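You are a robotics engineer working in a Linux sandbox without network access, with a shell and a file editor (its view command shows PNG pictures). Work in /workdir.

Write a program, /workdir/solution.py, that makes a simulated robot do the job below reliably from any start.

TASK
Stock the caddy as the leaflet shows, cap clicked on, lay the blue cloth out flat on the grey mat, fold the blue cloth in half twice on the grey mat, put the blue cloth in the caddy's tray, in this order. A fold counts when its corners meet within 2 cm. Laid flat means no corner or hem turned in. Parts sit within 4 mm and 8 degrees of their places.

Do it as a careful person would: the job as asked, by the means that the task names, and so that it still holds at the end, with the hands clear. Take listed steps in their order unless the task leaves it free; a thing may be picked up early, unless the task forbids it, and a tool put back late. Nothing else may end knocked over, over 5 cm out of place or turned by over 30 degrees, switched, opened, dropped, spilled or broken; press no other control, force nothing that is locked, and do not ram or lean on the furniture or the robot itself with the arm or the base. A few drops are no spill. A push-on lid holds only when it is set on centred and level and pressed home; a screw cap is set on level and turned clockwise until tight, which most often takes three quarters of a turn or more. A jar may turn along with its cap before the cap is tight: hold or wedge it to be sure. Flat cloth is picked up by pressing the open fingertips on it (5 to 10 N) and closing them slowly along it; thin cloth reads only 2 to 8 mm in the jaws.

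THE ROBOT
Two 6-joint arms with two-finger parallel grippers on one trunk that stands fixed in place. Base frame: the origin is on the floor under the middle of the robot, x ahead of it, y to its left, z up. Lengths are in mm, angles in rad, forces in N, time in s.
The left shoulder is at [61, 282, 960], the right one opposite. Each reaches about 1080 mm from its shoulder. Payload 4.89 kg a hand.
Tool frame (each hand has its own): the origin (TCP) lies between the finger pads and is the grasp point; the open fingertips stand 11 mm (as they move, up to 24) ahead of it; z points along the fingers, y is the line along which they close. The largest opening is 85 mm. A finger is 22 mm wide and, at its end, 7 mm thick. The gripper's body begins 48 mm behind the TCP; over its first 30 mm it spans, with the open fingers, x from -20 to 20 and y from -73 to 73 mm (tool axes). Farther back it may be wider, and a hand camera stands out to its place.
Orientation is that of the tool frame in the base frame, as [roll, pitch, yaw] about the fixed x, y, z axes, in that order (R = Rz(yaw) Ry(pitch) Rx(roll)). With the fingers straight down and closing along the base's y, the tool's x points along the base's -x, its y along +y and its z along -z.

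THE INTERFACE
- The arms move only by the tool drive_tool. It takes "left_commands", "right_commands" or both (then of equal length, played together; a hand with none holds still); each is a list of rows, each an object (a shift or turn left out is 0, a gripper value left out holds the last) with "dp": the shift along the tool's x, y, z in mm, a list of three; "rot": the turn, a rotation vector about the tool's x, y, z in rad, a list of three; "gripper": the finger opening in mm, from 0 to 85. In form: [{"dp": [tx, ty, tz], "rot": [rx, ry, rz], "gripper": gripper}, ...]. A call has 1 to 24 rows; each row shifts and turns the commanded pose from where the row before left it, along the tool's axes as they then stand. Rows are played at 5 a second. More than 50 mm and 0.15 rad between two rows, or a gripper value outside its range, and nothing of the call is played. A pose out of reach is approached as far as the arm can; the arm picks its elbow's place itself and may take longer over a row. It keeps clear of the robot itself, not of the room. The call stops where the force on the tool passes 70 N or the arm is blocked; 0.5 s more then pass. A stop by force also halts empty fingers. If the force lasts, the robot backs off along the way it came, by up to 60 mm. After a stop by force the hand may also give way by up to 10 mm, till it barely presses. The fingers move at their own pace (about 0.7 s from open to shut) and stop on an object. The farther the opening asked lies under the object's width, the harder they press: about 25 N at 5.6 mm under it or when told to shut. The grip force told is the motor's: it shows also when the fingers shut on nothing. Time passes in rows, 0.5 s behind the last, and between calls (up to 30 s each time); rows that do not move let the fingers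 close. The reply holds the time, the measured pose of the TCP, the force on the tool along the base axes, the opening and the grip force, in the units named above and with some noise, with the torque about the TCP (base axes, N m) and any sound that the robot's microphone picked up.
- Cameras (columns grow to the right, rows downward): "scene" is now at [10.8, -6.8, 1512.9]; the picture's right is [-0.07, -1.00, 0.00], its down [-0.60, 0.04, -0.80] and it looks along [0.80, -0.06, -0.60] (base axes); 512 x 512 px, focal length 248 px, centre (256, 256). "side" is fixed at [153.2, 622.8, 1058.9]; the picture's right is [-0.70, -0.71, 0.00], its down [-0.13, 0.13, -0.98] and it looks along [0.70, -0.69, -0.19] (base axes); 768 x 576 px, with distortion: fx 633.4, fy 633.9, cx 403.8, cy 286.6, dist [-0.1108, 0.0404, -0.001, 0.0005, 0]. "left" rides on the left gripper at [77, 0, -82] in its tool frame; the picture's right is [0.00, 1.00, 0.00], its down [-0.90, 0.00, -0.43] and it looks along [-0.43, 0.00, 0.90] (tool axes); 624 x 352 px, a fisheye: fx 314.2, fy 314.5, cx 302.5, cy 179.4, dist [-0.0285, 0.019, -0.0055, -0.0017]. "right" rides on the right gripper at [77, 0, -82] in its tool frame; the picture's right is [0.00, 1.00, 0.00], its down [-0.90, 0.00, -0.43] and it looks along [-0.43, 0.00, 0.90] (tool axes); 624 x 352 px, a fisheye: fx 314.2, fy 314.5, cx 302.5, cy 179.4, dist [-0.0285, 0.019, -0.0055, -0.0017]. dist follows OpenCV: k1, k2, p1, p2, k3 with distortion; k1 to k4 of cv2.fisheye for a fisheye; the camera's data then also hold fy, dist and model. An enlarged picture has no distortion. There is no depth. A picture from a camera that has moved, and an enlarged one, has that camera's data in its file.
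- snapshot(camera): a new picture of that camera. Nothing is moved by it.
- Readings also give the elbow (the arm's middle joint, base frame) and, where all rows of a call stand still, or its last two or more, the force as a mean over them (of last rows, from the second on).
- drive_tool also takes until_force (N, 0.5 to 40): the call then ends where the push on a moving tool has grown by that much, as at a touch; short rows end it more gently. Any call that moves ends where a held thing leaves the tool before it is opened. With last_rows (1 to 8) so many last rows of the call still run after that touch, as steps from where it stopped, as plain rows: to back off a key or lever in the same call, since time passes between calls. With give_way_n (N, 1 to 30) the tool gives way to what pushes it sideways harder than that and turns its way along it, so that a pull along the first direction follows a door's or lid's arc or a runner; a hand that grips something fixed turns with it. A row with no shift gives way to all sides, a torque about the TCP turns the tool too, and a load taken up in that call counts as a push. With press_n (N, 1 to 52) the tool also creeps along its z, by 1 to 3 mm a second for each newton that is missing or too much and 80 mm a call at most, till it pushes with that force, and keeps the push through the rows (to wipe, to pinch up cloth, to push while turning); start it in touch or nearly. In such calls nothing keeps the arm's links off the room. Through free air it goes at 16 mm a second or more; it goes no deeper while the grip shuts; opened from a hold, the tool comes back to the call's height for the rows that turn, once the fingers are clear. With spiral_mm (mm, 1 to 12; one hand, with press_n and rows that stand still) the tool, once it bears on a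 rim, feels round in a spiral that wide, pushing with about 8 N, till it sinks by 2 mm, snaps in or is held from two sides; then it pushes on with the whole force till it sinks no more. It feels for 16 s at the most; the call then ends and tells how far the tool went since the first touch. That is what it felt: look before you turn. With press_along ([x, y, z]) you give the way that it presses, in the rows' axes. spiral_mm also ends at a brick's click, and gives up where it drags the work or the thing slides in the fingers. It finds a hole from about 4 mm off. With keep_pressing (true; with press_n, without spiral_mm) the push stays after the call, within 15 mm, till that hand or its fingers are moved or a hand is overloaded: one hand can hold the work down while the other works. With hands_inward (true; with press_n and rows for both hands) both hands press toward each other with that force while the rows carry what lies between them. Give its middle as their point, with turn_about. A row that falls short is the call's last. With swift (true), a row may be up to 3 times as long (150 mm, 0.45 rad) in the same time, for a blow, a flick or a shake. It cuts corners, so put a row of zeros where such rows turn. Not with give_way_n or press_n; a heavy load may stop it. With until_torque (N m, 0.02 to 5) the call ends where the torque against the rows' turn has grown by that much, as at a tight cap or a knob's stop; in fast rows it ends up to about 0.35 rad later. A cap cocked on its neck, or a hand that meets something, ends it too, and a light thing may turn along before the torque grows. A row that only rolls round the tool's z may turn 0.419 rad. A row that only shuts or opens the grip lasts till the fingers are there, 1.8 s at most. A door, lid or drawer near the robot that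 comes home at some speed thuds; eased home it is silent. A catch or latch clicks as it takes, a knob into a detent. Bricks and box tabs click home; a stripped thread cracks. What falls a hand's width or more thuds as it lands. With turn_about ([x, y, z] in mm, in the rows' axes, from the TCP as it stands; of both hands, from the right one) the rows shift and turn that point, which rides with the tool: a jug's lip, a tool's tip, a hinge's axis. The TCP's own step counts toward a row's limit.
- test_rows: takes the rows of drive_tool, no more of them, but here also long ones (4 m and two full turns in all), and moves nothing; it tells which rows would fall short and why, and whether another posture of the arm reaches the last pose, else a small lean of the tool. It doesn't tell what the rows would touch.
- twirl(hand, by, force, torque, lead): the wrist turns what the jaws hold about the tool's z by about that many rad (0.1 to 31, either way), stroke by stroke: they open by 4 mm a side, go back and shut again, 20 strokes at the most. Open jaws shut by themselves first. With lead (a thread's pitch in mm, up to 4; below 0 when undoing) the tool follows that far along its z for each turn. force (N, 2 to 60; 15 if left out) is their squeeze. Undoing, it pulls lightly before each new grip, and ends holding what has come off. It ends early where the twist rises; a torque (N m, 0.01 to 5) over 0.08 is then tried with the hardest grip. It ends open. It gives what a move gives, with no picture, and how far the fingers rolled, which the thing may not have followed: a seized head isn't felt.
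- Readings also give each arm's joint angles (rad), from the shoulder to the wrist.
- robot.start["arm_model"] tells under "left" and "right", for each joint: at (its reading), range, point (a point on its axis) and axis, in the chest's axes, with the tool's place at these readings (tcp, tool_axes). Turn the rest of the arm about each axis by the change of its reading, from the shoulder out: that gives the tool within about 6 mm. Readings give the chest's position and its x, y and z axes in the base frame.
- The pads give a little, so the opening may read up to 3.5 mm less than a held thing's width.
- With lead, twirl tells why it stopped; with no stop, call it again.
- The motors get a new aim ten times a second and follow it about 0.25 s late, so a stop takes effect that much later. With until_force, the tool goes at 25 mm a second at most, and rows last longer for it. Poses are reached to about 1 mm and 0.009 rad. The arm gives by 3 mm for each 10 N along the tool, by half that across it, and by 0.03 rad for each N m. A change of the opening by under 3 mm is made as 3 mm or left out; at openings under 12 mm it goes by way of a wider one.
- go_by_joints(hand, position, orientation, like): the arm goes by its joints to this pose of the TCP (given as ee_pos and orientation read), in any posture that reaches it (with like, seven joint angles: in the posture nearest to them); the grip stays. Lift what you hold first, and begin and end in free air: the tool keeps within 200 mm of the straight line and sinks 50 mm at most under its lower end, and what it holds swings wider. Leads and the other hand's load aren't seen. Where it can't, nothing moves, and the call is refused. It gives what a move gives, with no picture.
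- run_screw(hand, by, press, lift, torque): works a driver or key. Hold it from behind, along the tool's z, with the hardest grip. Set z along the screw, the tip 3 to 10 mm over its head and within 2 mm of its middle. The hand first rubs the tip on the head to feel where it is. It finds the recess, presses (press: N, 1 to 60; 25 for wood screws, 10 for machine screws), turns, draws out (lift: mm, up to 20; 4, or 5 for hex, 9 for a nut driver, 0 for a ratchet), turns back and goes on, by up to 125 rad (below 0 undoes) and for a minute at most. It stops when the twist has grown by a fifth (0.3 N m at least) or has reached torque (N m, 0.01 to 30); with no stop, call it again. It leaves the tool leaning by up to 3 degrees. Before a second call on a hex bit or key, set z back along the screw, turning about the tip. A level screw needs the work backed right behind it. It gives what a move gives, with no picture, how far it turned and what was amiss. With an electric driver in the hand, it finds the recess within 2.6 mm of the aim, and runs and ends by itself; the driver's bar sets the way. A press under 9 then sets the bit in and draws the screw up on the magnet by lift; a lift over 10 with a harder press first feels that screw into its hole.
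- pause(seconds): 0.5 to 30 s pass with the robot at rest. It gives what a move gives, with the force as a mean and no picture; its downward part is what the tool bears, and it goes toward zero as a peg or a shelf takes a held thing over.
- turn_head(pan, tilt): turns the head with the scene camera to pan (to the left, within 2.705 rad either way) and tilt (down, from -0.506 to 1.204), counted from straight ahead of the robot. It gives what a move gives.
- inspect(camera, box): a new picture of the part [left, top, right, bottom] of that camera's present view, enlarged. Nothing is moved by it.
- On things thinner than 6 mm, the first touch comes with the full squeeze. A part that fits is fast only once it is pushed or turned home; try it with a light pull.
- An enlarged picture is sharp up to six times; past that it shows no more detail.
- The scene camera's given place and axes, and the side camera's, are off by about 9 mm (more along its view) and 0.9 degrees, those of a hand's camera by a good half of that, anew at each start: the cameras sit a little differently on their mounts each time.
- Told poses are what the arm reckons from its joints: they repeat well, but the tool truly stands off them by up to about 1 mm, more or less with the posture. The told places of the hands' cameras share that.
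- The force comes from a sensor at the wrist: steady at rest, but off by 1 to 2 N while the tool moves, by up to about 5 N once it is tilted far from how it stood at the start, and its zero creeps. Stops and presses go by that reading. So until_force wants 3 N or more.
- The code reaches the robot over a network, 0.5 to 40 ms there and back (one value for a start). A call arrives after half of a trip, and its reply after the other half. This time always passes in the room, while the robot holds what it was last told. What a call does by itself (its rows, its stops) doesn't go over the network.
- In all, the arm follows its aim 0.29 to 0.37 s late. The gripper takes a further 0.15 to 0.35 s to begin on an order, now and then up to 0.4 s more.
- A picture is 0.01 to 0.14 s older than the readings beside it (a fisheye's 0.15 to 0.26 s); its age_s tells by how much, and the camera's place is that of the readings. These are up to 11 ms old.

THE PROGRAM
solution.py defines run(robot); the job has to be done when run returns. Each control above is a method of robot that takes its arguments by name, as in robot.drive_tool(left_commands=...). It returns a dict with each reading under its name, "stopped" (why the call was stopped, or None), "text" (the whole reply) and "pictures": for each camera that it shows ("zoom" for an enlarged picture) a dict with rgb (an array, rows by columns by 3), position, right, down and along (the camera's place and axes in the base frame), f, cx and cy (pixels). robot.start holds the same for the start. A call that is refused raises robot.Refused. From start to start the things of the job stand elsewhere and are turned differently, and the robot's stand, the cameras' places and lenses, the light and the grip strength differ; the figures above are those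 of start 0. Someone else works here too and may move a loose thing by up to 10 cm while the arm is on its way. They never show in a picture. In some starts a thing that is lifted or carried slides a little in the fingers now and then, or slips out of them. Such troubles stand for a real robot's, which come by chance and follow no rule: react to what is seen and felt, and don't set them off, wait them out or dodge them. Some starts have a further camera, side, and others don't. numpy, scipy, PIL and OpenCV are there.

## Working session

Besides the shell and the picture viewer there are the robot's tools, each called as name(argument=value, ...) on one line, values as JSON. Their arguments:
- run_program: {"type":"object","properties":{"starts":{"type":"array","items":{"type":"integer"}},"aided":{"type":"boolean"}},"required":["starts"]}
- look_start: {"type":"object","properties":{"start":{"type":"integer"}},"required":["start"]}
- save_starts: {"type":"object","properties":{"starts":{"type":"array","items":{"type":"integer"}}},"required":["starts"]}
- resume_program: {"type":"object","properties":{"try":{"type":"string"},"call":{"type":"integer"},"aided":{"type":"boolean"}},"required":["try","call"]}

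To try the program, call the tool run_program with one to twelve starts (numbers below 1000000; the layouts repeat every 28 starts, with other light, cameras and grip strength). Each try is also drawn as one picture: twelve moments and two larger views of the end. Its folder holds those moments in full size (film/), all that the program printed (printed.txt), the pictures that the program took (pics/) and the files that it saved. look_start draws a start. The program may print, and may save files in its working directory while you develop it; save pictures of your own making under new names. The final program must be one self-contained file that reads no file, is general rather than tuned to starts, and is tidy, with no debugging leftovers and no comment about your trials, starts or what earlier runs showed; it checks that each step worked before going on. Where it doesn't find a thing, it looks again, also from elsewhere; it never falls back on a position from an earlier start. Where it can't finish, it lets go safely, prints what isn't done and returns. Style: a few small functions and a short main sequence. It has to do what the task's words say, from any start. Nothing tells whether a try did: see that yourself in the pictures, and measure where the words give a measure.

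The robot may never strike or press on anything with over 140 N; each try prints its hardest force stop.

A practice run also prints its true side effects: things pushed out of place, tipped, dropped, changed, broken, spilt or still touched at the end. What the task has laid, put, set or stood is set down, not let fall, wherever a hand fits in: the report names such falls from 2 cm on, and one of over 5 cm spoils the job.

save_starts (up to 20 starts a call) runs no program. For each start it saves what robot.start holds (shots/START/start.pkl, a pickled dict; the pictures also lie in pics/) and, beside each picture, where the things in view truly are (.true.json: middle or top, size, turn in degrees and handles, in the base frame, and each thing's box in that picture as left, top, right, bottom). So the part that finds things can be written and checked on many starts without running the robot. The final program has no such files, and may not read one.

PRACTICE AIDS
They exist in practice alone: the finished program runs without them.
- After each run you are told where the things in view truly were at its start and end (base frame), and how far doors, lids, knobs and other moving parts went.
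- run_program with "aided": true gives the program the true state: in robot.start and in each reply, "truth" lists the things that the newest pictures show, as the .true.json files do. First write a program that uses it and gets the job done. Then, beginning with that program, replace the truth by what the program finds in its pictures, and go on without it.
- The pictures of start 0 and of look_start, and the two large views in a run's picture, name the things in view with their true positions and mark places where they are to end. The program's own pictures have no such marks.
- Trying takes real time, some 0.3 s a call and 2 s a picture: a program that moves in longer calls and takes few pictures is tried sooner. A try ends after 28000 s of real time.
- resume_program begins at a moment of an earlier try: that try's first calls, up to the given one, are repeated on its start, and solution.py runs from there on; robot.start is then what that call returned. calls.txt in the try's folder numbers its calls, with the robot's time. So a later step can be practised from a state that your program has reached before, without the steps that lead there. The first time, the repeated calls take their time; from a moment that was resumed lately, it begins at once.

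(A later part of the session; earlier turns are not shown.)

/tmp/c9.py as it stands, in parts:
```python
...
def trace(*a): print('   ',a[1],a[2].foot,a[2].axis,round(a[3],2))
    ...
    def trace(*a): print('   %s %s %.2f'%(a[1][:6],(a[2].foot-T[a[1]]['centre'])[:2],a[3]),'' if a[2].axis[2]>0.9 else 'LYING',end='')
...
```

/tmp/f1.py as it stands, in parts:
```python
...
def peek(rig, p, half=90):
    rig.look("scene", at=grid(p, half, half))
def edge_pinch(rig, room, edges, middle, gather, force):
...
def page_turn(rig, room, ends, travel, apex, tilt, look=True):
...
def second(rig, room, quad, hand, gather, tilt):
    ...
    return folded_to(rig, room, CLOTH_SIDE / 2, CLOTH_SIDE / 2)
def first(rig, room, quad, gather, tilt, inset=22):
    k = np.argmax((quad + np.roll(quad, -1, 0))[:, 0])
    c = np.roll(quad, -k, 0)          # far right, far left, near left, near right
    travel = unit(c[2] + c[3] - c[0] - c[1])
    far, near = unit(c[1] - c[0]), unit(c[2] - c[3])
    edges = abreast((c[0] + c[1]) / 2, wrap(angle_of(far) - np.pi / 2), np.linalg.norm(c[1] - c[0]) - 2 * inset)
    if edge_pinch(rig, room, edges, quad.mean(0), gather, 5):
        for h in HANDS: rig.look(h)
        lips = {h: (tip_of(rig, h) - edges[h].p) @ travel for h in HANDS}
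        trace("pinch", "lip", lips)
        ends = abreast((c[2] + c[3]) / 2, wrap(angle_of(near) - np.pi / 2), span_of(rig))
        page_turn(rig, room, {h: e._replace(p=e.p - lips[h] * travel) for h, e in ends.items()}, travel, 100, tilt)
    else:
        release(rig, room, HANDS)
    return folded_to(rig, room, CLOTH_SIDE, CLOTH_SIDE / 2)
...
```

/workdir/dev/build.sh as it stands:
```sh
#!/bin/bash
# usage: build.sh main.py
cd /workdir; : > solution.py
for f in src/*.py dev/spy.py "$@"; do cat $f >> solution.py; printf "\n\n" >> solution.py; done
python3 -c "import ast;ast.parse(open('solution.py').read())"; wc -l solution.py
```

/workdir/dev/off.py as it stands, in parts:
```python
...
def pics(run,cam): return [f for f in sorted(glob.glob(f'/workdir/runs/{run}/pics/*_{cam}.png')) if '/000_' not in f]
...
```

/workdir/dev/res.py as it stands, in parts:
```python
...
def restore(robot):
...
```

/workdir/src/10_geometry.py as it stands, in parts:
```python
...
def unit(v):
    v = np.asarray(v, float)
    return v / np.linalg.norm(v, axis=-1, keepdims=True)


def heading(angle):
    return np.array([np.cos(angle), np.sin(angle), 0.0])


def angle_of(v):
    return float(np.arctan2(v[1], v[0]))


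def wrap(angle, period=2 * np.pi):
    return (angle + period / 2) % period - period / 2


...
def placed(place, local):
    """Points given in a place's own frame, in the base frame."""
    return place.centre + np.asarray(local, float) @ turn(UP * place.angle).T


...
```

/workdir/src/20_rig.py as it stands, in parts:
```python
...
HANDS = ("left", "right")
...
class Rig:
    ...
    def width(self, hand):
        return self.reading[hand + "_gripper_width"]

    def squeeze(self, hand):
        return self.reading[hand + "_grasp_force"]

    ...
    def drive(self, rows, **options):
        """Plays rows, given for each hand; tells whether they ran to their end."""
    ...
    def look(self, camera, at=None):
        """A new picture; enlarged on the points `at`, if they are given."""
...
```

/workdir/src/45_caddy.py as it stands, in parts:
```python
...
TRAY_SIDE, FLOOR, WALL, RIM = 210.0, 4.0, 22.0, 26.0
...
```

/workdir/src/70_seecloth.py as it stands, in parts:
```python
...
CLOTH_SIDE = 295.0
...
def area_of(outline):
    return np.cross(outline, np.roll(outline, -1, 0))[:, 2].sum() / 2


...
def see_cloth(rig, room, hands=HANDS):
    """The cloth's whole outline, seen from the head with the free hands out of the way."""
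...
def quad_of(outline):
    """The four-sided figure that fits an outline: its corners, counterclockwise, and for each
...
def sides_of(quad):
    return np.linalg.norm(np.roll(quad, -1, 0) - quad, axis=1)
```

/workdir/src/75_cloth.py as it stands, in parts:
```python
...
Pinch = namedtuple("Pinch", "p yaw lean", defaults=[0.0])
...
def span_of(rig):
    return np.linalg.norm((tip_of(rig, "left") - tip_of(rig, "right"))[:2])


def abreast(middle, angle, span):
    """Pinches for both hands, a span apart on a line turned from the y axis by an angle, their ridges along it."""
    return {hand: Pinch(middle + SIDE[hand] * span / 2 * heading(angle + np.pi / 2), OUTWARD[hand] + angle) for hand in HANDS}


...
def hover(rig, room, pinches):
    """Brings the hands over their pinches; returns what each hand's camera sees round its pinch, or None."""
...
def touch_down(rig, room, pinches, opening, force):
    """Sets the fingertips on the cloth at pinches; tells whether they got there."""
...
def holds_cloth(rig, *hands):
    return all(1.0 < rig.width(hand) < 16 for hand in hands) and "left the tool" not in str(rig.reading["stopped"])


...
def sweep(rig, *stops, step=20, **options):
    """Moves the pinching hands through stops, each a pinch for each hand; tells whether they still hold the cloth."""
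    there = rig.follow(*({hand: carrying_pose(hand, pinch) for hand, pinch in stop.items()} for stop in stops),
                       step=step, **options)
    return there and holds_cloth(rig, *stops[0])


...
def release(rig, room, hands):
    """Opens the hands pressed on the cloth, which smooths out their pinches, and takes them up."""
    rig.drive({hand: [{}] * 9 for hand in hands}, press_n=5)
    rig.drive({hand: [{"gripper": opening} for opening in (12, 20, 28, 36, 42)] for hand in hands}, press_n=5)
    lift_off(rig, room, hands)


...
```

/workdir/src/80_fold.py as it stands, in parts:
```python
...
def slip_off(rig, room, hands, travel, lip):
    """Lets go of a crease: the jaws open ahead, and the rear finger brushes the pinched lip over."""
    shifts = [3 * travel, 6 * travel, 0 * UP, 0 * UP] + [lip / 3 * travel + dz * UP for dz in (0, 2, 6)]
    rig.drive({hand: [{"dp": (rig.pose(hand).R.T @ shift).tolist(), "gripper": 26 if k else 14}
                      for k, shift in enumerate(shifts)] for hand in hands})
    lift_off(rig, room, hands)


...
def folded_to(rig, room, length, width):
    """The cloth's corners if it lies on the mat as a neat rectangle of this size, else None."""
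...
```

View /tmp/a.png

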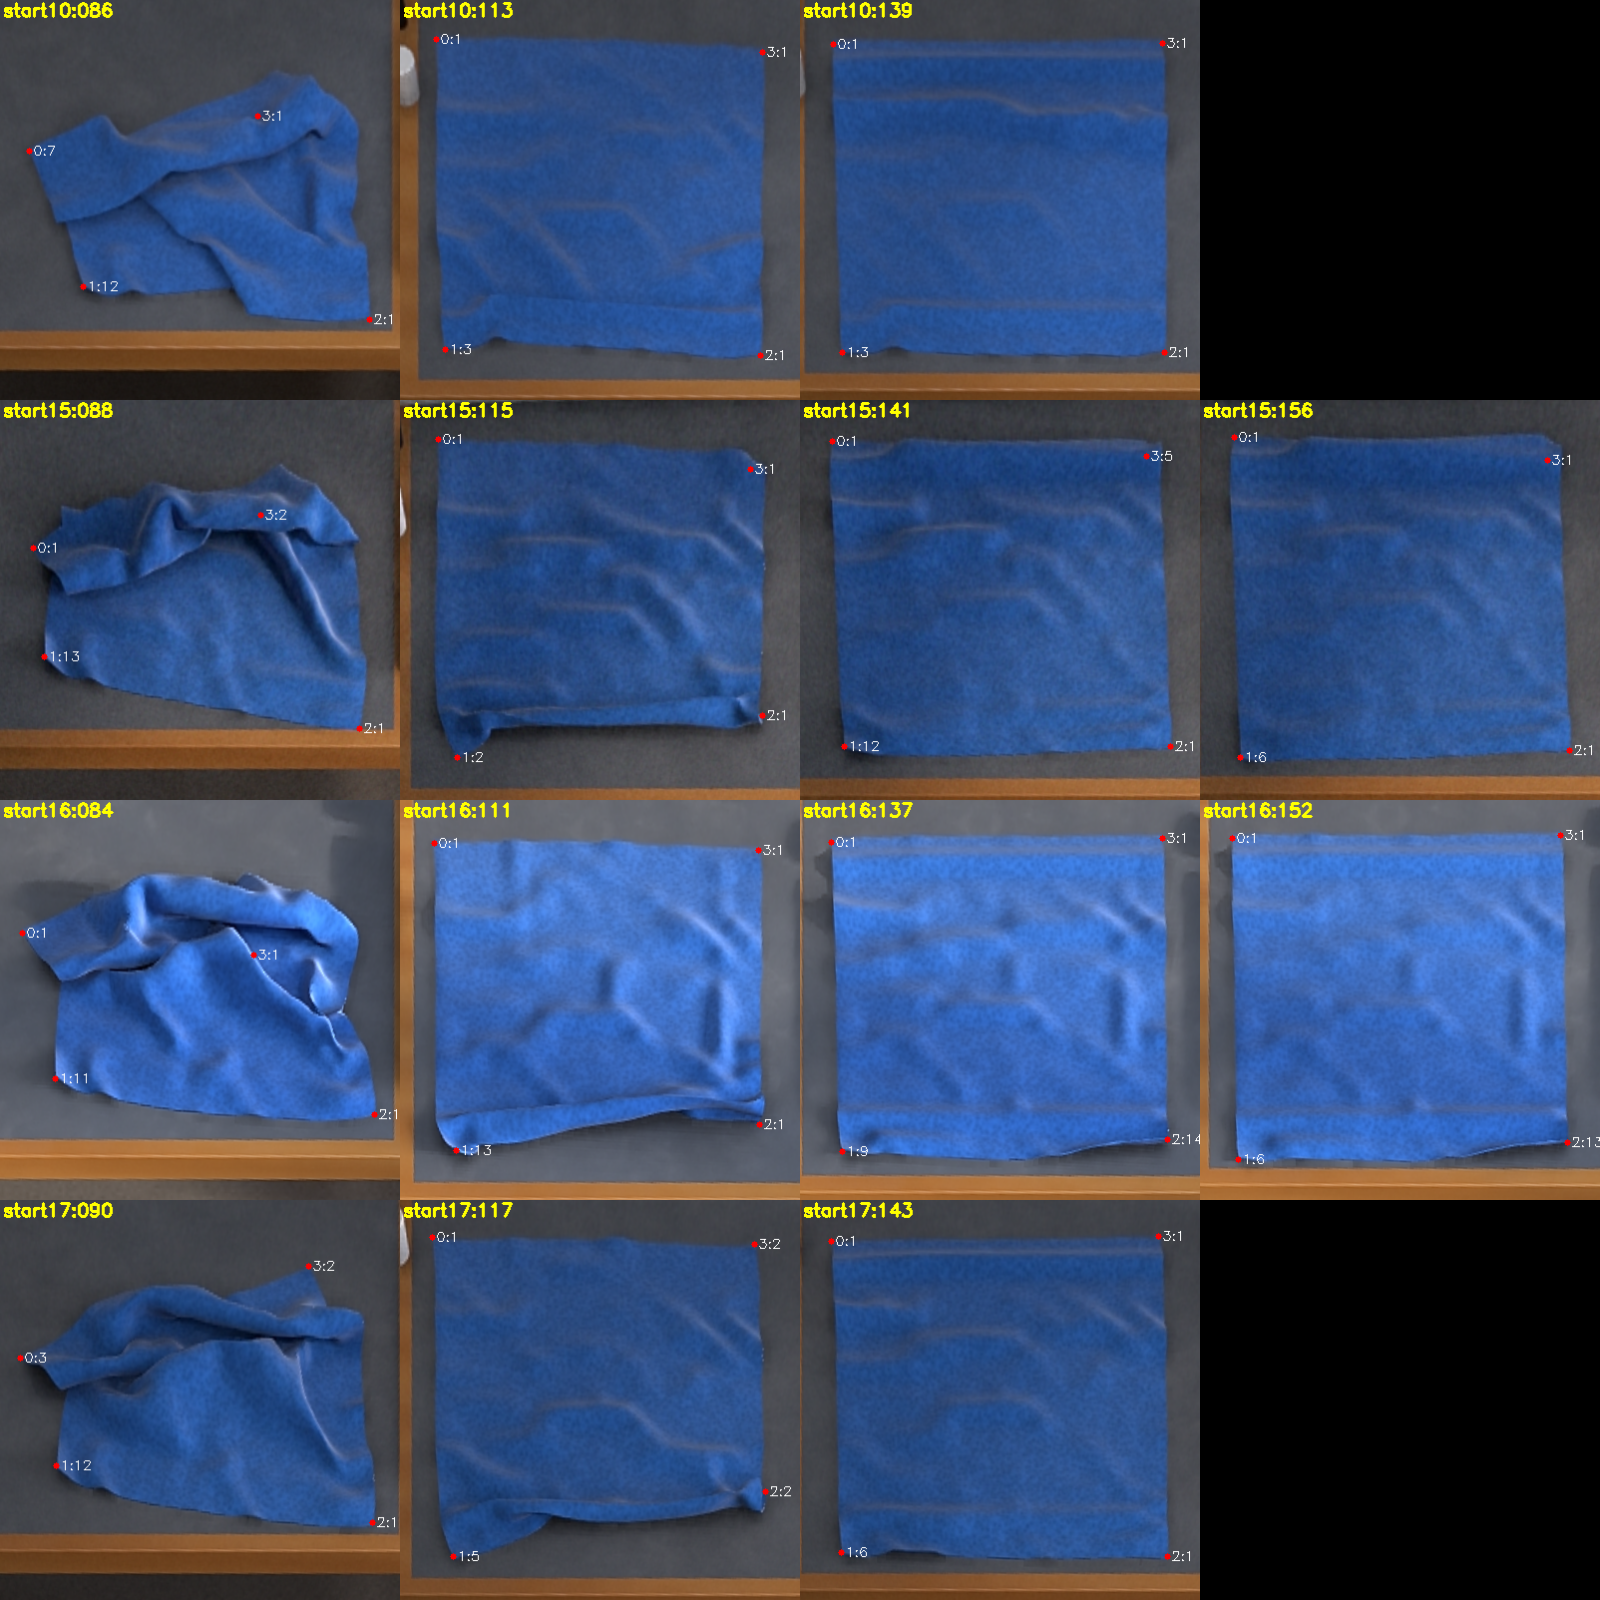

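```bash
cd /workdir; sed -n '/^70 /,/^114 /p' runs/032_start17/log.txt | cut -c1-230 | grep -v "^## hem"
```

```text
70 None inspe camera=scene box=[188, 231, 341, 326]
## state 0.626 [281.45 237.49 282.61 167.47] [10.29 10.44 31.61 31.02]
71 150.9 drive left=20 right=20 l[701.9, 36.2, 831.4] F[-0.2, -0.2, -0.1] w70.0 g0.0 r[657.0, -214.0, 832.7] F[-0.2, 0.0, 0.5] w70.4 g0.0
72 152.1 drive left=3 right=3 l[700.8, 35.4, 833.4] F[-0.3, -0.2, 0.0] w70.0 g0.1 r[659.7, -214.0, 833.7] F[-0.4, 0.0, 0.1] w70.4 g0.0
73 None inspe camera=left box=[200, 74, 394, 253]
74 None inspe camera=right box=[198, 58, 396, 242]
## corner [679.34  56.2 ] [-4.5  -2.64  0.  ]
## corner [ 631.96 -226.64] [0.12 1.33 0.  ]
75 153.8 drive left=4 right=4 l[695.9, 32.2, 807.3] F[-0.3, -0.1, -0.5] w29.9 g0.0 r[659.9, -212.5, 807.2] F[0.5, 0.4, 0.1] w30.4 g0.0
76 155.0 drive left=3 right=3 l[696.0, 31.9, 808.4] F[-0.4, 0.5, 0.6] w29.9 g0.1 r[659.8, -212.4, 808.5] F[-0.1, -0.1, 0.1] w30.4 g0.2
77 156.5 drive left=4 right=4 l[696.8, 31.8, 769.7] F[0.1, -0.4, -1.0] w29.9 g0.0 r[659.6, -212.4, 769.5] F[-0.3, 0.0, 0.2] w30.4 g0.0
      T blue cloth [[753.0, -78.0, 749.0], [[780.0, 90.0, 743.0], [675.0, 57.0, 752.0], [632.0, -227.0, 741.0], [863.0, -169.0, 742.0]], 0.6, 775.0]
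78 159.2 drive left=10 right=10 press_n=7 l[696.6, 31.9, 765.5] F[0.1, 1.1, 5.8] w30.4 g0.7 r[659.7, -212.1, 765.0] F[-0.7, -0.4, 5.5] w30.4 g0.8
      T blue cloth [[753.0, -78.0, 748.0], [[780.0, 90.0, 743.0], [674.0, 60.0, 745.0], [632.0, -227.0, 741.0], [863.0, -169.0, 742.0]], 0.6, 774.0]
79 166.8 drive left=6 right=6 press_n=7 l[697.0, 31.1, 766.2] F[-0.8, 0.5, 7.0] w6.4 g4.5 r[660.1, -212.2, 765.8] F[-0.5, 0.0, 7.0] w2.0 g31.9
      T blue cloth [[750.0, -79.0, 748.0], [[772.0, 90.0, 743.0], [684.0, 57.0, 741.0], [644.0, -228.0, 741.0], [863.0, -169.0, 742.0]], 0.57, 773.0]
80 168.7 drive left=6 right=6 press_n=2 l[697.5, 31.3, 767.3] F[0.2, 0.4, 3.0] w2.0 g31.1 r[659.8, -212.7, 765.8] F[-0.9, 0.4, 2.9] w2.0 g32.1
      T blue cloth [[749.0, -79.0, 749.0], [[770.0, 90.0, 743.0], [681.0, 58.0, 748.0], [644.0, -229.0, 741.0], [863.0, -169.0, 742.0]], 0.57, 773.0]
## pinch {'left': (2.0, 31.1), 'right': (2.0, 32.1)}
81 171.0 drive left=8 right=8 l[696.8, 31.6, 915.6] F[-0.8, 0.3, 0.1] w2.0 g30.3 r[659.5, -212.4, 914.9] F[0.0, 0.2, 0.1] w2.0 g32.2
      T blue cloth [[711.0, -78.0, 804.0], [[781.0, 85.0, 741.0], [675.0, 50.0, 894.0], [656.0, -232.0, 878.0], [826.0, -202.0, 742.0]], 0.48, 900.0]
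82 173.9 drive left=11 right=11 l[789.7, 98.1, 1058.1] F[-0.8, -0.3, -0.9] w2.0 g31.0 r[788.9, -147.4, 1058.9] F[-0.1, 0.0, -0.1] w2.0 g32.4
      T blue cloth [[796.0, -16.0, 926.0], [[797.0, 133.0, 784.0], [765.0, 113.0, 1037.0], [791.0, -168.0, 1022.0], [803.0, -155.0, 789.0]], 0.11, 1043.0]
83 175.9 drive left=8 right=8 until_force=3 l[789.7, 103.4, 1058.1] F[-0.7, -2.2, -0.5] w2.0 g30.6 r[789.1, -153.5, 1058.2] F[0.4, 2.1, 0.2] w2.0 g32.1 !! stopped in row 7 (right hand): the force on the tool changed by as much as 
      T blue cloth [[792.0, -17.0, 927.0], [[795.0, 130.0, 783.0], [765.0, 116.0, 1038.0], [793.0, -172.0, 1021.0], [794.0, -155.0, 788.0]], 0.08, 1043.0]
## stretch 256.901 267.000
84 181.4 drive left=24 right=24 l[753.3, 102.4, 831.7] F[0.3, -1.4, 0.3] w2.0 g31.0 r[753.4, -153.6, 832.6] F[0.3, 1.3, 0.1] w2.0 g32.2
      T blue cloth [[835.0, -18.0, 760.0], [[970.0, 131.0, 741.0], [729.0, 114.0, 809.0], [760.0, -172.0, 796.0], [962.0, -159.0, 742.0]], 0.74, 819.0]
85 183.2 drive left=6 right=6 l[682.2, 101.6, 771.1] F[0.5, -2.3, 0.9] w2.0 g30.5 r[681.5, -153.5, 771.4] F[-0.1, 1.7, 0.7] w2.0 g32.5
      T blue cloth [[785.0, -19.0, 742.0], [[930.0, 130.0, 741.0], [657.0, 116.0, 750.0], [691.0, -174.0, 741.0], [922.0, -160.0, 742.0]], 0.86, 757.0]
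86 185.7 drive left=9 right=9 press_n=5 l[682.2, 102.0, 768.0] F[-0.5, -1.1, 4.2] w2.0 g30.6 r[681.9, -153.8, 767.3] F[0.5, 1.9, 0.9] w2.0 g32.6
      T blue cloth [[785.0, -19.0, 742.0], [[930.0, 130.0, 741.0], [655.0, 113.0, 745.0], [694.0, -172.0, 741.0], [922.0, -160.0, 742.0]], 0.85, 755.0]
87 188.6 drive left=5 right=5 press_n=5 l[682.7, 102.1, 763.8] F[-0.3, -0.2, 5.0] w41.6 g0.8 r[682.2, -154.1, 764.4] F[-0.5, 0.1, 4.5] w42.0 g0.0
      T blue cloth [[787.0, -20.0, 743.0], [[930.0, 130.0, 741.0], [642.0, 112.0, 752.0], [709.0, -171.0, 742.0], [923.0, -160.0, 742.0]], 0.85, 760.0]
88 189.8 drive left=3 right=3 l[682.3, 102.2, 807.0] F[0.2, -0.8, -0.7] w41.6 g0.1 r[681.6, -154.3, 808.0] F[0.1, 0.4, -0.7] w42.0 g0.1
      T blue cloth [[786.0, -20.0, 743.0], [[930.0, 130.0, 741.0], [639.0, 111.0, 745.0], [700.0, -170.0, 742.0], [923.0, -160.0, 742.0]], 0.87, 762.0]
89 191.1 drive left=3 right=3 l[682.3, 102.3, 890.6] F[-0.4, -0.4, -0.1] w41.6 g0.0 r[681.9, -153.6, 891.0] F[0.1, -0.3, -0.2] w42.0 g0.1
90 194.8 drive left=15 l[599.8, 480.2, 1099.8] F[-0.2, -0.3, -0.5] w41.6 g0.0
91 198.6 drive right=15 r[598.7, -480.0, 1100.4] F[-0.1, 0.3, 0.0] w42.0 g0.1
92 None inspe camera=scene box=[175, 231, 328, 325]
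## state 0.865 [296.14 232.83 291.97 284.29] [15.12  6.72  4.5   3.9 ]
93 203.2 drive left=19 right=19 l[903.6, 112.5, 834.2] F[-0.4, 0.3, -0.1] w70.8 g0.0 r[896.3, -143.6, 832.8] F[-0.4, 0.2, 0.0] w70.0 g0.0
94 204.5 drive left=3 right=3 l[901.4, 111.5, 833.2] F[0.0, -0.3, -0.3] w70.8 g0.0 r[895.5, -142.9, 833.6] F[0.3, 0.4, 0.0] w70.0 g0.0
95 None inspe camera=left box=[209, 86, 397, 245]
96 None inspe camera=right box=[207, 69, 398, 234]
## corner [927.19 128.14] [0.26 1.54 0.  ]
## corner [ 919.95 -160.71] [1.47 1.3  0.  ]
97 206.1 drive left=4 right=4 l[902.8, 112.7, 807.8] F[0.0, 0.3, -0.6] w30.8 g0.2 r[895.3, -142.8, 807.6] F[-0.2, 0.0, 0.6] w29.9 g0.0
98 207.4 drive left=3 right=3 l[902.7, 112.6, 807.7] F[-0.4, -0.2, -0.6] w30.8 g0.0 r[895.3, -142.8, 807.8] F[0.1, 0.1, 0.1] w29.9 g0.2
99 208.8 drive left=4 right=4 l[902.7, 112.4, 768.8] F[-0.7, 0.1, 0.0] w30.8 g0.1 r[895.0, -142.7, 769.8] F[0.1, 0.0, 0.4] w29.9 g0.2
100 211.5 drive left=10 right=10 press_n=7 l[903.0, 112.4, 765.1] F[-1.9, -0.1, 6.4] w30.8 g0.3 r[894.9, -142.9, 764.9] F[-1.1, -0.3, 5.9] w29.9 g0.7
      T blue cloth [[786.0, -20.0, 743.0], [[930.0, 130.0, 740.0], [639.0, 111.0, 745.0], [700.0, -170.0, 742.0], [923.0, -160.0, 741.0]], 0.86, 762.0]
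101 225.2 drive left=6 right=6 press_n=7 l[903.8, 112.4, 766.0] F[0.3, 0.0, 5.8] w2.4 g32.9 r[895.9, -142.5, 765.6] F[0.7, 0.1, 7.0] w2.4 g32.8
      T blue cloth [[792.0, -18.0, 743.0], [[917.0, 131.0, 740.0], [649.0, 118.0, 745.0], [699.0, -166.0, 742.0], [909.0, -161.0, 741.0]], 0.84, 763.0]
102 227.0 drive left=6 right=6 press_n=2 l[902.6, 112.5, 766.1] F[0.2, -0.5, 3.0] w2.4 g32.7 r[895.2, -142.8, 765.6] F[0.4, 0.1, 2.8] w2.4 g32.9
      T blue cloth [[792.0, -18.0, 743.0], [[916.0, 130.0, 740.0], [649.0, 118.0, 745.0], [699.0, -166.0, 742.0], [908.0, -161.0, 741.0]], 0.83, 763.0]
## pinch {'left': (2.4, 32.7), 'right': (2.4, 32.9)}
103 229.3 drive left=8 right=8 l[900.0, 114.0, 914.4] F[0.0, -0.7, -0.4] w2.4 g33.3 r[893.9, -143.4, 914.2] F[0.4, 0.5, -0.5] w2.4 g32.7
      T blue cloth [[846.0, -18.0, 799.0], [[909.0, 131.0, 878.0], [740.0, 125.0, 745.0], [733.0, -164.0, 741.0], [901.0, -161.0, 878.0]], 0.59, 901.0]
104 232.0 drive left=10 right=10 l[788.9, 103.0, 1062.5] F[-0.1, 0.1, -0.1] w2.4 g33.5 r[788.2, -154.2, 1063.1] F[0.4, 0.2, -0.1] w2.4 g33.1
      T blue cloth [[780.0, -30.0, 923.0], [[795.0, 122.0, 1026.0], [767.0, 109.0, 780.0], [773.0, -180.0, 784.0], [794.0, -172.0, 1027.0]], 0.13, 1050.0]
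105 233.9 drive left=4 right=4 until_force=3 l[788.9, 106.3, 1063.3] F[-0.2, -1.6, -0.4] w2.4 g33.1 r[787.9, -157.2, 1063.5] F[-0.2, 2.2, -0.1] w2.4 g32.3 !! stopped in row 4 (right hand): the force on the tool changed by as much 
      T blue cloth [[786.0, -30.0, 924.0], [[794.0, 124.0, 1026.0], [778.0, 109.0, 780.0], [789.0, -179.0, 784.0], [794.0, -175.0, 1027.0]], 0.06, 1050.0]
## stretch 263.382 267.000
106 239.4 drive left=24 right=24 l[666.7, 105.3, 907.8] F[-1.4, -1.2, -0.5] w2.4 g32.5 r[667.0, -157.0, 907.5] F[-0.3, 0.8, 0.0] w2.4 g33.1
      T blue cloth [[633.0, -30.0, 775.0], [[672.0, 123.0, 871.0], [600.0, 109.0, 636.0], [612.0, -180.0, 639.0], [673.0, -175.0, 871.0]], 0.25, 894.0]
107 243.1 drive left=15 right=15 l[896.3, 105.3, 770.9] F[-0.2, -0.9, -0.1] w2.4 g33.2 r[896.6, -157.6, 771.4] F[-0.1, 1.7, 0.3] w2.4 g33.1
      T blue cloth [[783.0, -30.0, 742.0], [[908.0, 123.0, 741.0], [638.0, 112.0, 746.0], [638.0, -181.0, 741.0], [908.0, -176.0, 741.0]], 0.92, 759.0]
108 245.5 drive left=9 right=9 press_n=5 l[896.6, 105.2, 766.2] F[-2.3, -0.8, 4.9] w2.4 g32.6 r[897.0, -157.3, 765.5] F[-0.9, 0.8, 5.4] w2.4 g32.5
      T blue cloth [[783.0, -30.0, 742.0], [[909.0, 123.0, 740.0], [638.0, 112.0, 746.0], [638.0, -181.0, 741.0], [910.0, -176.0, 741.0]], 0.93, 753.0]
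109 248.2 drive left=5 right=5 press_n=5 l[897.2, 105.1, 764.1] F[0.1, -0.3, 4.1] w42.5 g0.0 r[897.4, -158.0, 763.6] F[-0.4, 0.3, 4.2] w41.6 g0.1
      T blue cloth [[782.0, -30.0, 742.0], [[920.0, 123.0, 741.0], [638.0, 112.0, 746.0], [638.0, -181.0, 741.0], [924.0, -176.0, 741.0]], 0.98, 756.0]
110 249.5 drive left=3 right=3 l[896.6, 105.7, 807.5] F[-0.7, -0.1, -0.8] w42.5 g0.1 r[897.1, -158.2, 807.2] F[0.4, 0.2, 0.1] w42.0 g0.0
      T blue cloth [[783.0, -30.0, 742.0], [[922.0, 122.0, 741.0], [638.0, 112.0, 746.0], [638.0, -181.0, 741.0], [927.0, -173.0, 741.0]], 0.98, 752.0]
111 250.9 drive left=3 right=3 l[896.0, 105.7, 890.4] F[-0.9, 0.4, -0.2] w42.5 g0.2 r[897.0, -158.3, 889.6] F[-0.1, 0.3, 0.2] w42.0 g0.1
112 254.7 drive left=15 l[600.6, 481.4, 1099.1] F[0.0, 0.8, 0.7] w42.5 g0.0
113 258.4 drive right=15 r[601.0, -481.6, 1099.8] F[0.6, 0.3, 0.1] w42.0 g0.0
114 None inspe camera=scene box=[175, 231, 328, 325]
```

```bash
cd /workdir; python3 - <<'EOF'
s=open('/tmp/f1.py').read()
i=s.index('def first(')
s=s[:i]+'''def first(rig, room, quad, span, tilt, inset=21):
    k = np.argmax((quad + np.roll(quad, -1, 0))[:, 0])
    c = np.roll(quad, -k, 0)          # far right, far left, near left, near right
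    travel = unit(c[2] + c[3] - c[0] - c[1])
    far, near = unit(c[1] - c[0]), unit(c[2] - c[3])
    pinches = abreast((c[0] + c[1]) / 2 + inset * travel, wrap(angle_of(far) - np.pi / 2), span)
    hover(rig, room, pinches)
    touch_down(rig, room, pinches, 30, 7)
    rig.drive({hand: [{"gripper": float(g)} for g in (24, 18, 12, 6, 0, 0)] for hand in HANDS}, press_n=7)
    rig.drive({hand: [{}] * 6 for hand in HANDS}, press_n=2)
    trace("pinch", {hand: (rig.width(hand), rig.squeeze(hand)) for hand in HANDS})
    if holds_cloth(rig, *HANDS):
        for h in HANDS: rig.look(h)
        ends = abreast((c[2] + c[3]) / 2 - 28 * travel, wrap(angle_of(near) - np.pi / 2), span_of(rig))
        page_turn(rig, room, ends, travel, 100, tilt)
    else:
        release(rig, room, HANDS)
    return folded_to(rig, room, CLOTH_SIDE, CLOTH_SIDE / 2)
def tray(rig, room, quad):
    middles = (quad + np.roll(quad, -1, 0)) / 2
    k = np.argmin(middles[:, 1]); edge = middles[k]
    if not edge_pinch(rig, room, {"right": Pinch(edge, wrap(angle_of(edge - middles[k - 2]) + np.pi / 2))}, quad.mean(0), 28, 4):
        return release(rig, room, ["right"])
    rig.look("right")
    way = [Pinch(placed(room.caddy, (-5, y, z)), room.caddy.angle) for y, z in ((190, 60), (60, 65), (-20, 45), (-52, FLOOR + 10))]
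    sweep(rig, *({"right": pinch} for pinch in way[:2]), step=15)
    peek(rig, way[1].p, 170)
    sweep(rig, *({"right": pinch} for pinch in way[2:]), step=10)
    peek(rig, room.caddy.centre, 150)
    room.cloth = room.caddy.centre
    slip_off(rig, room, ["right"], heading(room.caddy.angle - np.pi / 2), 14)
    quad, strays = quad_of(see_cloth(rig, room))
    trace("tray", sides_of(quad), strays)
def run(robot):
    rig, room = restore(robot)
    room.cloth = np.array([760, -40, room.level])
    quad, _ = quad_of(see_cloth(rig, room))
    if area_of(quad) > 60000:
        quad = first(rig, room, quad, 170, 0.5)
        if quad is None: return
    quad = second(rig, room, quad, "left", 28, 0.5)
    if quad is not None: tray(rig, room, quad)
'''
open('/tmp/f1.py','w').write(s)
EOF
python3 dev/res.py 032_start5 /tmp/f1.py
cat > dev/pics.py <<'EOF'
"""python3 dev/pics.py RUN [first] [last] -> sheet of a run's pictures"""
import glob,cv2,sys,numpy as np
fs=sorted(glob.glob(f'/workdir/runs/{sys.argv[1]}/pics/*.png'))
a=int(sys.argv[2]) if len(sys.argv)>2 else 0; b=int(sys.argv[3]) if len(sys.argv)>3 else None
fs=fs[a:b]; ims=[]; W,H=400,300
for f in fs:
    im=cv2.imread(f); s=min(W/im.shape[1],H/im.shape[0]); im=cv2.resize(im,None,fx=s,fy=s,interpolation=cv2.INTER_AREA)
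    c=np.zeros((H,W,3),np.uint8); c[:im.shape[0],:im.shape[1]]=im; cv2.putText(c,f.split('/')[-1][:-4],(5,15),0,0.5,(0,255,255),1); ims.append(c)
while len(ims)%4: ims.append(ims[0]*0)
cv2.imwrite('/tmp/a.png',np.vstack([np.hstack(ims[i:i+4]) for i in range(0,len(ims),4)]))
EOF
```

```text
1714 solution.py
```

resume_program(try="032_start5", call=121, aided=true)

```text
start 5: the program ran to its end; ended at 320 s after 46 calls; force stops 0; side effects: none; picture: runs/035_start5/film.png
truly, at the start (base frame, mm): screen cleaner middle [871.0, 349.0, 786.0], turned -117.0 degrees; dust blower middle [857.0, 277.0, 796.0], turned -107.0 degrees; lens brush middle [900.0, 216.0, 787.0], turned -90.0 degrees; swab tube middle [1006.0, 361.0, 781.0], turned -85.0 degrees; sprayer cap middle [865.0, 166.0, 753.0], turned -99.0 degrees; blue cloth middle [756.0, 256.0, 757.0], its own corners [[801.0, 354.0, 741.0], [755.0, 279.0, 741.0], [644.0, 172.0, 741.0], [820.0, 243.0, 741.0]], 21% lying open; grey mat top [825.0, -50.0, 740.0], turned -90.0 degrees; caddy's tray top [775.0, -372.0, 744.0], turned -90.0 degrees; screen care caddy middle [800.0, -372.0, 753.0], turned -90.0 degrees
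truly, at the end (base frame, mm): screen cleaner middle [871.0, 349.0, 786.0], turned -117.0 degrees; dust blower middle [857.0, 277.0, 796.0], turned -107.0 degrees; lens brush middle [900.0, 216.0, 787.0], turned -90.0 degrees; swab tube middle [1006.0, 361.0, 781.0], turned -85.0 degrees; sprayer cap middle [865.0, 166.0, 753.0], turned -99.0 degrees; blue cloth middle [703.0, 36.0, 747.0], its own corners [[670.0, 118.0, 750.0], [645.0, 120.0, 742.0], [610.0, -14.0, 741.0], [677.0, 115.0, 749.0]], 28% lying open; grey mat top [825.0, -50.0, 740.0], turned -90.0 degrees; caddy's tray top [775.0, -372.0, 744.0], turned -90.0 degrees; screen care caddy middle [800.0, -372.0, 753.0], turned -90.0 degrees
```

```bash
cd /workdir; cut -c1-220 runs/035_start5/log.txt | sed -n 12,90p; python3 dev/pics.py 035_start5 5
```

```text
7 252.5 drive left=3 right=3 l[902.0, 62.4, 809.4] F[1.5, 0.5, 0.8] w30.4 g0.0 r[901.7, -112.6, 806.9] F[-0.8, 0.3, 0.2] w30.4 g0.1
8 253.9 drive left=4 right=4 l[902.0, 61.9, 770.7] F[1.1, 0.8, 0.9] w30.4 g0.0 r[902.6, -111.8, 769.1] F[0.0, 0.0, -0.3] w30.4 g0.1
9 256.5 drive left=10 right=10 press_n=7 l[902.0, 60.6, 766.0] F[0.8, 2.2, 7.3] w30.8 g1.0 r[903.0, -111.9, 764.0] F[-1.4, -0.7, 6.4] w30.4 g0.9
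      T blue cloth [[781.0, -30.0, 742.0], [[922.0, 121.0, 741.0], [639.0, 112.0, 745.0], [639.0, -179.0, 751.0], [924.0, -173.0, 741.0]], 0.97, 751.0]
10 259.3 drive left=6 right=6 press_n=7 l[902.5, 60.4, 766.9] F[1.7, 0.4, 7.6] w2.0 g41.7 r[902.9, -111.5, 764.5] F[-1.4, -1.2, 6.4] w2.0 g41.7
      T blue cloth [[790.0, -30.0, 742.0], [[920.0, 117.0, 745.0], [647.0, 114.0, 745.0], [649.0, -179.0, 751.0], [932.0, -166.0, 741.0]], 0.91, 760.0]
11 261.1 drive left=6 right=6 press_n=2 l[901.8, 61.2, 767.3] F[1.2, 0.1, 1.9] w2.0 g41.9 r[902.9, -111.8, 764.6] F[0.0, -0.2, 2.3] w2.0 g41.5
      T blue cloth [[790.0, -30.0, 742.0], [[921.0, 117.0, 745.0], [647.0, 114.0, 745.0], [649.0, -179.0, 751.0], [932.0, -166.0, 741.0]], 0.91, 759.0]
## pinch {'left': (2.0, 41.9), 'right': (2.0, 41.5)}
12 None snaps camera=left
13 None snaps camera=right
14 264.3 drive left=13 right=13 l[776.6, 54.3, 866.9] F[0.6, 0.2, -0.5] w2.0 g41.5 r[779.7, -114.9, 865.9] F[0.7, -0.4, -0.1] w2.0 g41.5
      T blue cloth [[753.0, -31.0, 773.0], [[782.0, 117.0, 843.0], [647.0, 114.0, 745.0], [647.0, -179.0, 749.0], [820.0, -164.0, 836.0]], 0.55, 855.0]
15 None inspe camera=scene box=[213, 241, 300, 301]
16 268.4 drive left=17 right=17 l[652.4, 50.4, 769.7] F[1.4, 0.0, -0.2] w2.0 g41.7 r[659.0, -118.0, 770.5] F[0.6, 0.4, -0.5] w2.0 g42.1
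      T blue cloth [[711.0, -32.0, 745.0], [[671.0, 113.0, 761.0], [647.0, 114.0, 745.0], [647.0, -179.0, 749.0], [697.0, -174.0, 752.0]], 0.47, 761.0]
17 None inspe camera=scene box=[213, 257, 304, 322]
## pinch down {'left': (array([664.  ,  50.64, 748.69]), 2.0), 'right': (array([ 670.47, -117.7 ,  749.42]), 2.0)}
18 269.8 drive left=2 right=2 l[652.5, 50.4, 769.7] F[1.6, 0.4, -0.6] w16.0 g0.0 r[659.0, -118.0, 770.5] F[0.4, -0.3, -0.4] w16.0 g0.0
      T blue cloth [[710.0, -32.0, 744.0], [[670.0, 113.0, 755.0], [647.0, 115.0, 742.0], [646.0, -179.0, 749.0], [690.0, -176.0, 759.0]], 0.47, 759.0]
19 272.4 drive left=10 right=10 l[608.1, 49.8, 819.6] F[1.1, 0.0, -1.0] w16.0 g0.0 r[614.9, -118.3, 819.8] F[0.9, -0.6, -1.2] w16.0 g0.0
      T blue cloth [[710.0, -32.0, 744.0], [[664.0, 111.0, 763.0], [647.0, 116.0, 742.0], [648.0, -179.0, 751.0], [680.0, -175.0, 766.0]], 0.46, 766.0]
20 273.4 drive left=2 right=2 l[608.1, 50.0, 899.1] F[1.3, 1.1, -0.7] w16.0 g0.0 r[614.1, -118.0, 899.7] F[1.1, 0.2, -0.8] w16.0 g0.1
21 276.8 drive left=14 l[598.0, 480.0, 1101.3] F[0.0, 0.0, 0.1] w16.0 g0.0
22 280.3 drive right=14 r[597.4, -479.4, 1101.7] F[0.3, 0.7, -0.6] w16.0 g0.0
23 None inspe camera=scene box=[185, 234, 331, 327]
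## gaps 0.943 [295.66 140.08 300.85 134.52] [3.   3.78 5.7  3.9 ]
24 285.2 drive left=21 l[726.6, -173.5, 833.1] F[0.0, 0.2, 0.5] w70.0 g0.0
25 286.4 drive left=3 l[725.7, -174.6, 832.3] F[0.2, 0.2, 0.3] w70.0 g0.2
26 None inspe camera=left box=[211, 70, 408, 243]
27 287.9 drive left=4 l[725.4, -173.3, 806.8] F[0.1, 0.4, -0.1] w42.0 g0.1
28 289.1 drive left=3 l[725.4, -174.5, 805.9] F[0.1, 0.8, 0.4] w42.0 g0.0
29 290.5 drive left=4 l[725.6, -173.6, 767.4] F[0.9, 0.1, 0.5] w42.0 g0.0
30 293.1 drive left=10 press_n=4 l[725.9, -173.9, 763.9] F[-0.9, 0.2, 4.1] w42.0 g1.2
      T blue cloth [[710.0, -32.0, 744.0], [[664.0, 111.0, 763.0], [647.0, 116.0, 742.0], [648.0, -179.0, 752.0], [680.0, -175.0, 765.0]], 0.46, 765.0]
31 302.7 drive left=14 press_n=4 l[725.1, -156.1, 765.9] F[0.2, -1.1, 3.7] w3.6 g0.1
      T blue cloth [[711.0, -34.0, 744.0], [[665.0, 108.0, 763.0], [647.0, 113.0, 742.0], [650.0, -182.0, 752.0], [683.0, -177.0, 766.0]], 0.45, 766.0]
32 305.1 drive left=7 press_n=2 l[725.4, -155.2, 766.4] F[-0.2, 0.0, 1.1] w2.4 g42.2
      T blue cloth [[711.0, -34.0, 744.0], [[665.0, 108.0, 763.0], [647.0, 113.0, 742.0], [650.0, -182.0, 752.0], [684.0, -176.0, 766.0]], 0.45, 766.0]
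## pinch {'left': (2.4, 42.2)}
33 None inspe camera=scene box=[268, 264, 328, 324]
34 None snaps camera=left
## pinch lip 25.790
35 308.3 drive left=13 l[717.0, -26.4, 866.9] F[1.9, 0.5, 0.5] w2.4 g41.7
      T blue cloth [[706.0, -8.0, 763.0], [[665.0, 108.0, 763.0], [647.0, 113.0, 742.0], [623.0, -76.0, 741.0], [687.0, -25.0, 857.0]], 0.34, 859.0]
36 None inspe camera=scene box=[209, 248, 300, 311]
37 312.3 drive left=17 l[710.5, 101.9, 770.2] F[2.7, 0.5, 1.8] w2.4 g42.1
      T blue cloth [[702.0, 30.0, 748.0], [[670.0, 110.0, 753.0], [646.0, 113.0, 742.0], [611.0, -20.0, 741.0], [678.0, 106.0, 754.0]], 0.27, 787.0]
38 None inspe camera=scene box=[189, 256, 279, 319]
## pinch down {'left': (array([711.14,  90.38, 749.16]), 2.4)}
39 313.8 drive left=2 l[710.5, 101.8, 770.4] F[3.1, 0.0, 2.6] w16.0 g0.0
      T blue cloth [[703.0, 30.0, 748.0], [[670.0, 112.0, 751.0], [646.0, 115.0, 742.0], [610.0, -19.0, 741.0], [678.0, 109.0, 750.0]], 0.28, 786.0]
40 316.4 drive left=10 l[707.9, 146.8, 819.5] F[2.8, 0.4, 1.4] w16.4 g0.1
      T blue cloth [[703.0, 36.0, 747.0], [[670.0, 118.0, 750.0], [645.0, 120.0, 742.0], [610.0, -14.0, 741.0], [677.0, 115.0, 749.0]], 0.28, 786.0]
41 317.4 drive left=2 l[708.0, 146.9, 899.3] F[3.0, 0.9, 1.3] w16.4 g0.1
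42 320.0 drive left=10 l[599.8, 480.6, 1099.4] F[-0.8, 0.6, 0.5] w16.4 g0.0
43 None inspe camera=scene box=[182, 241, 337, 343]
## gaps 1.098 [190.81 173.6  145.68 126.11] [15.05 26.87  2.92  2.27]
```

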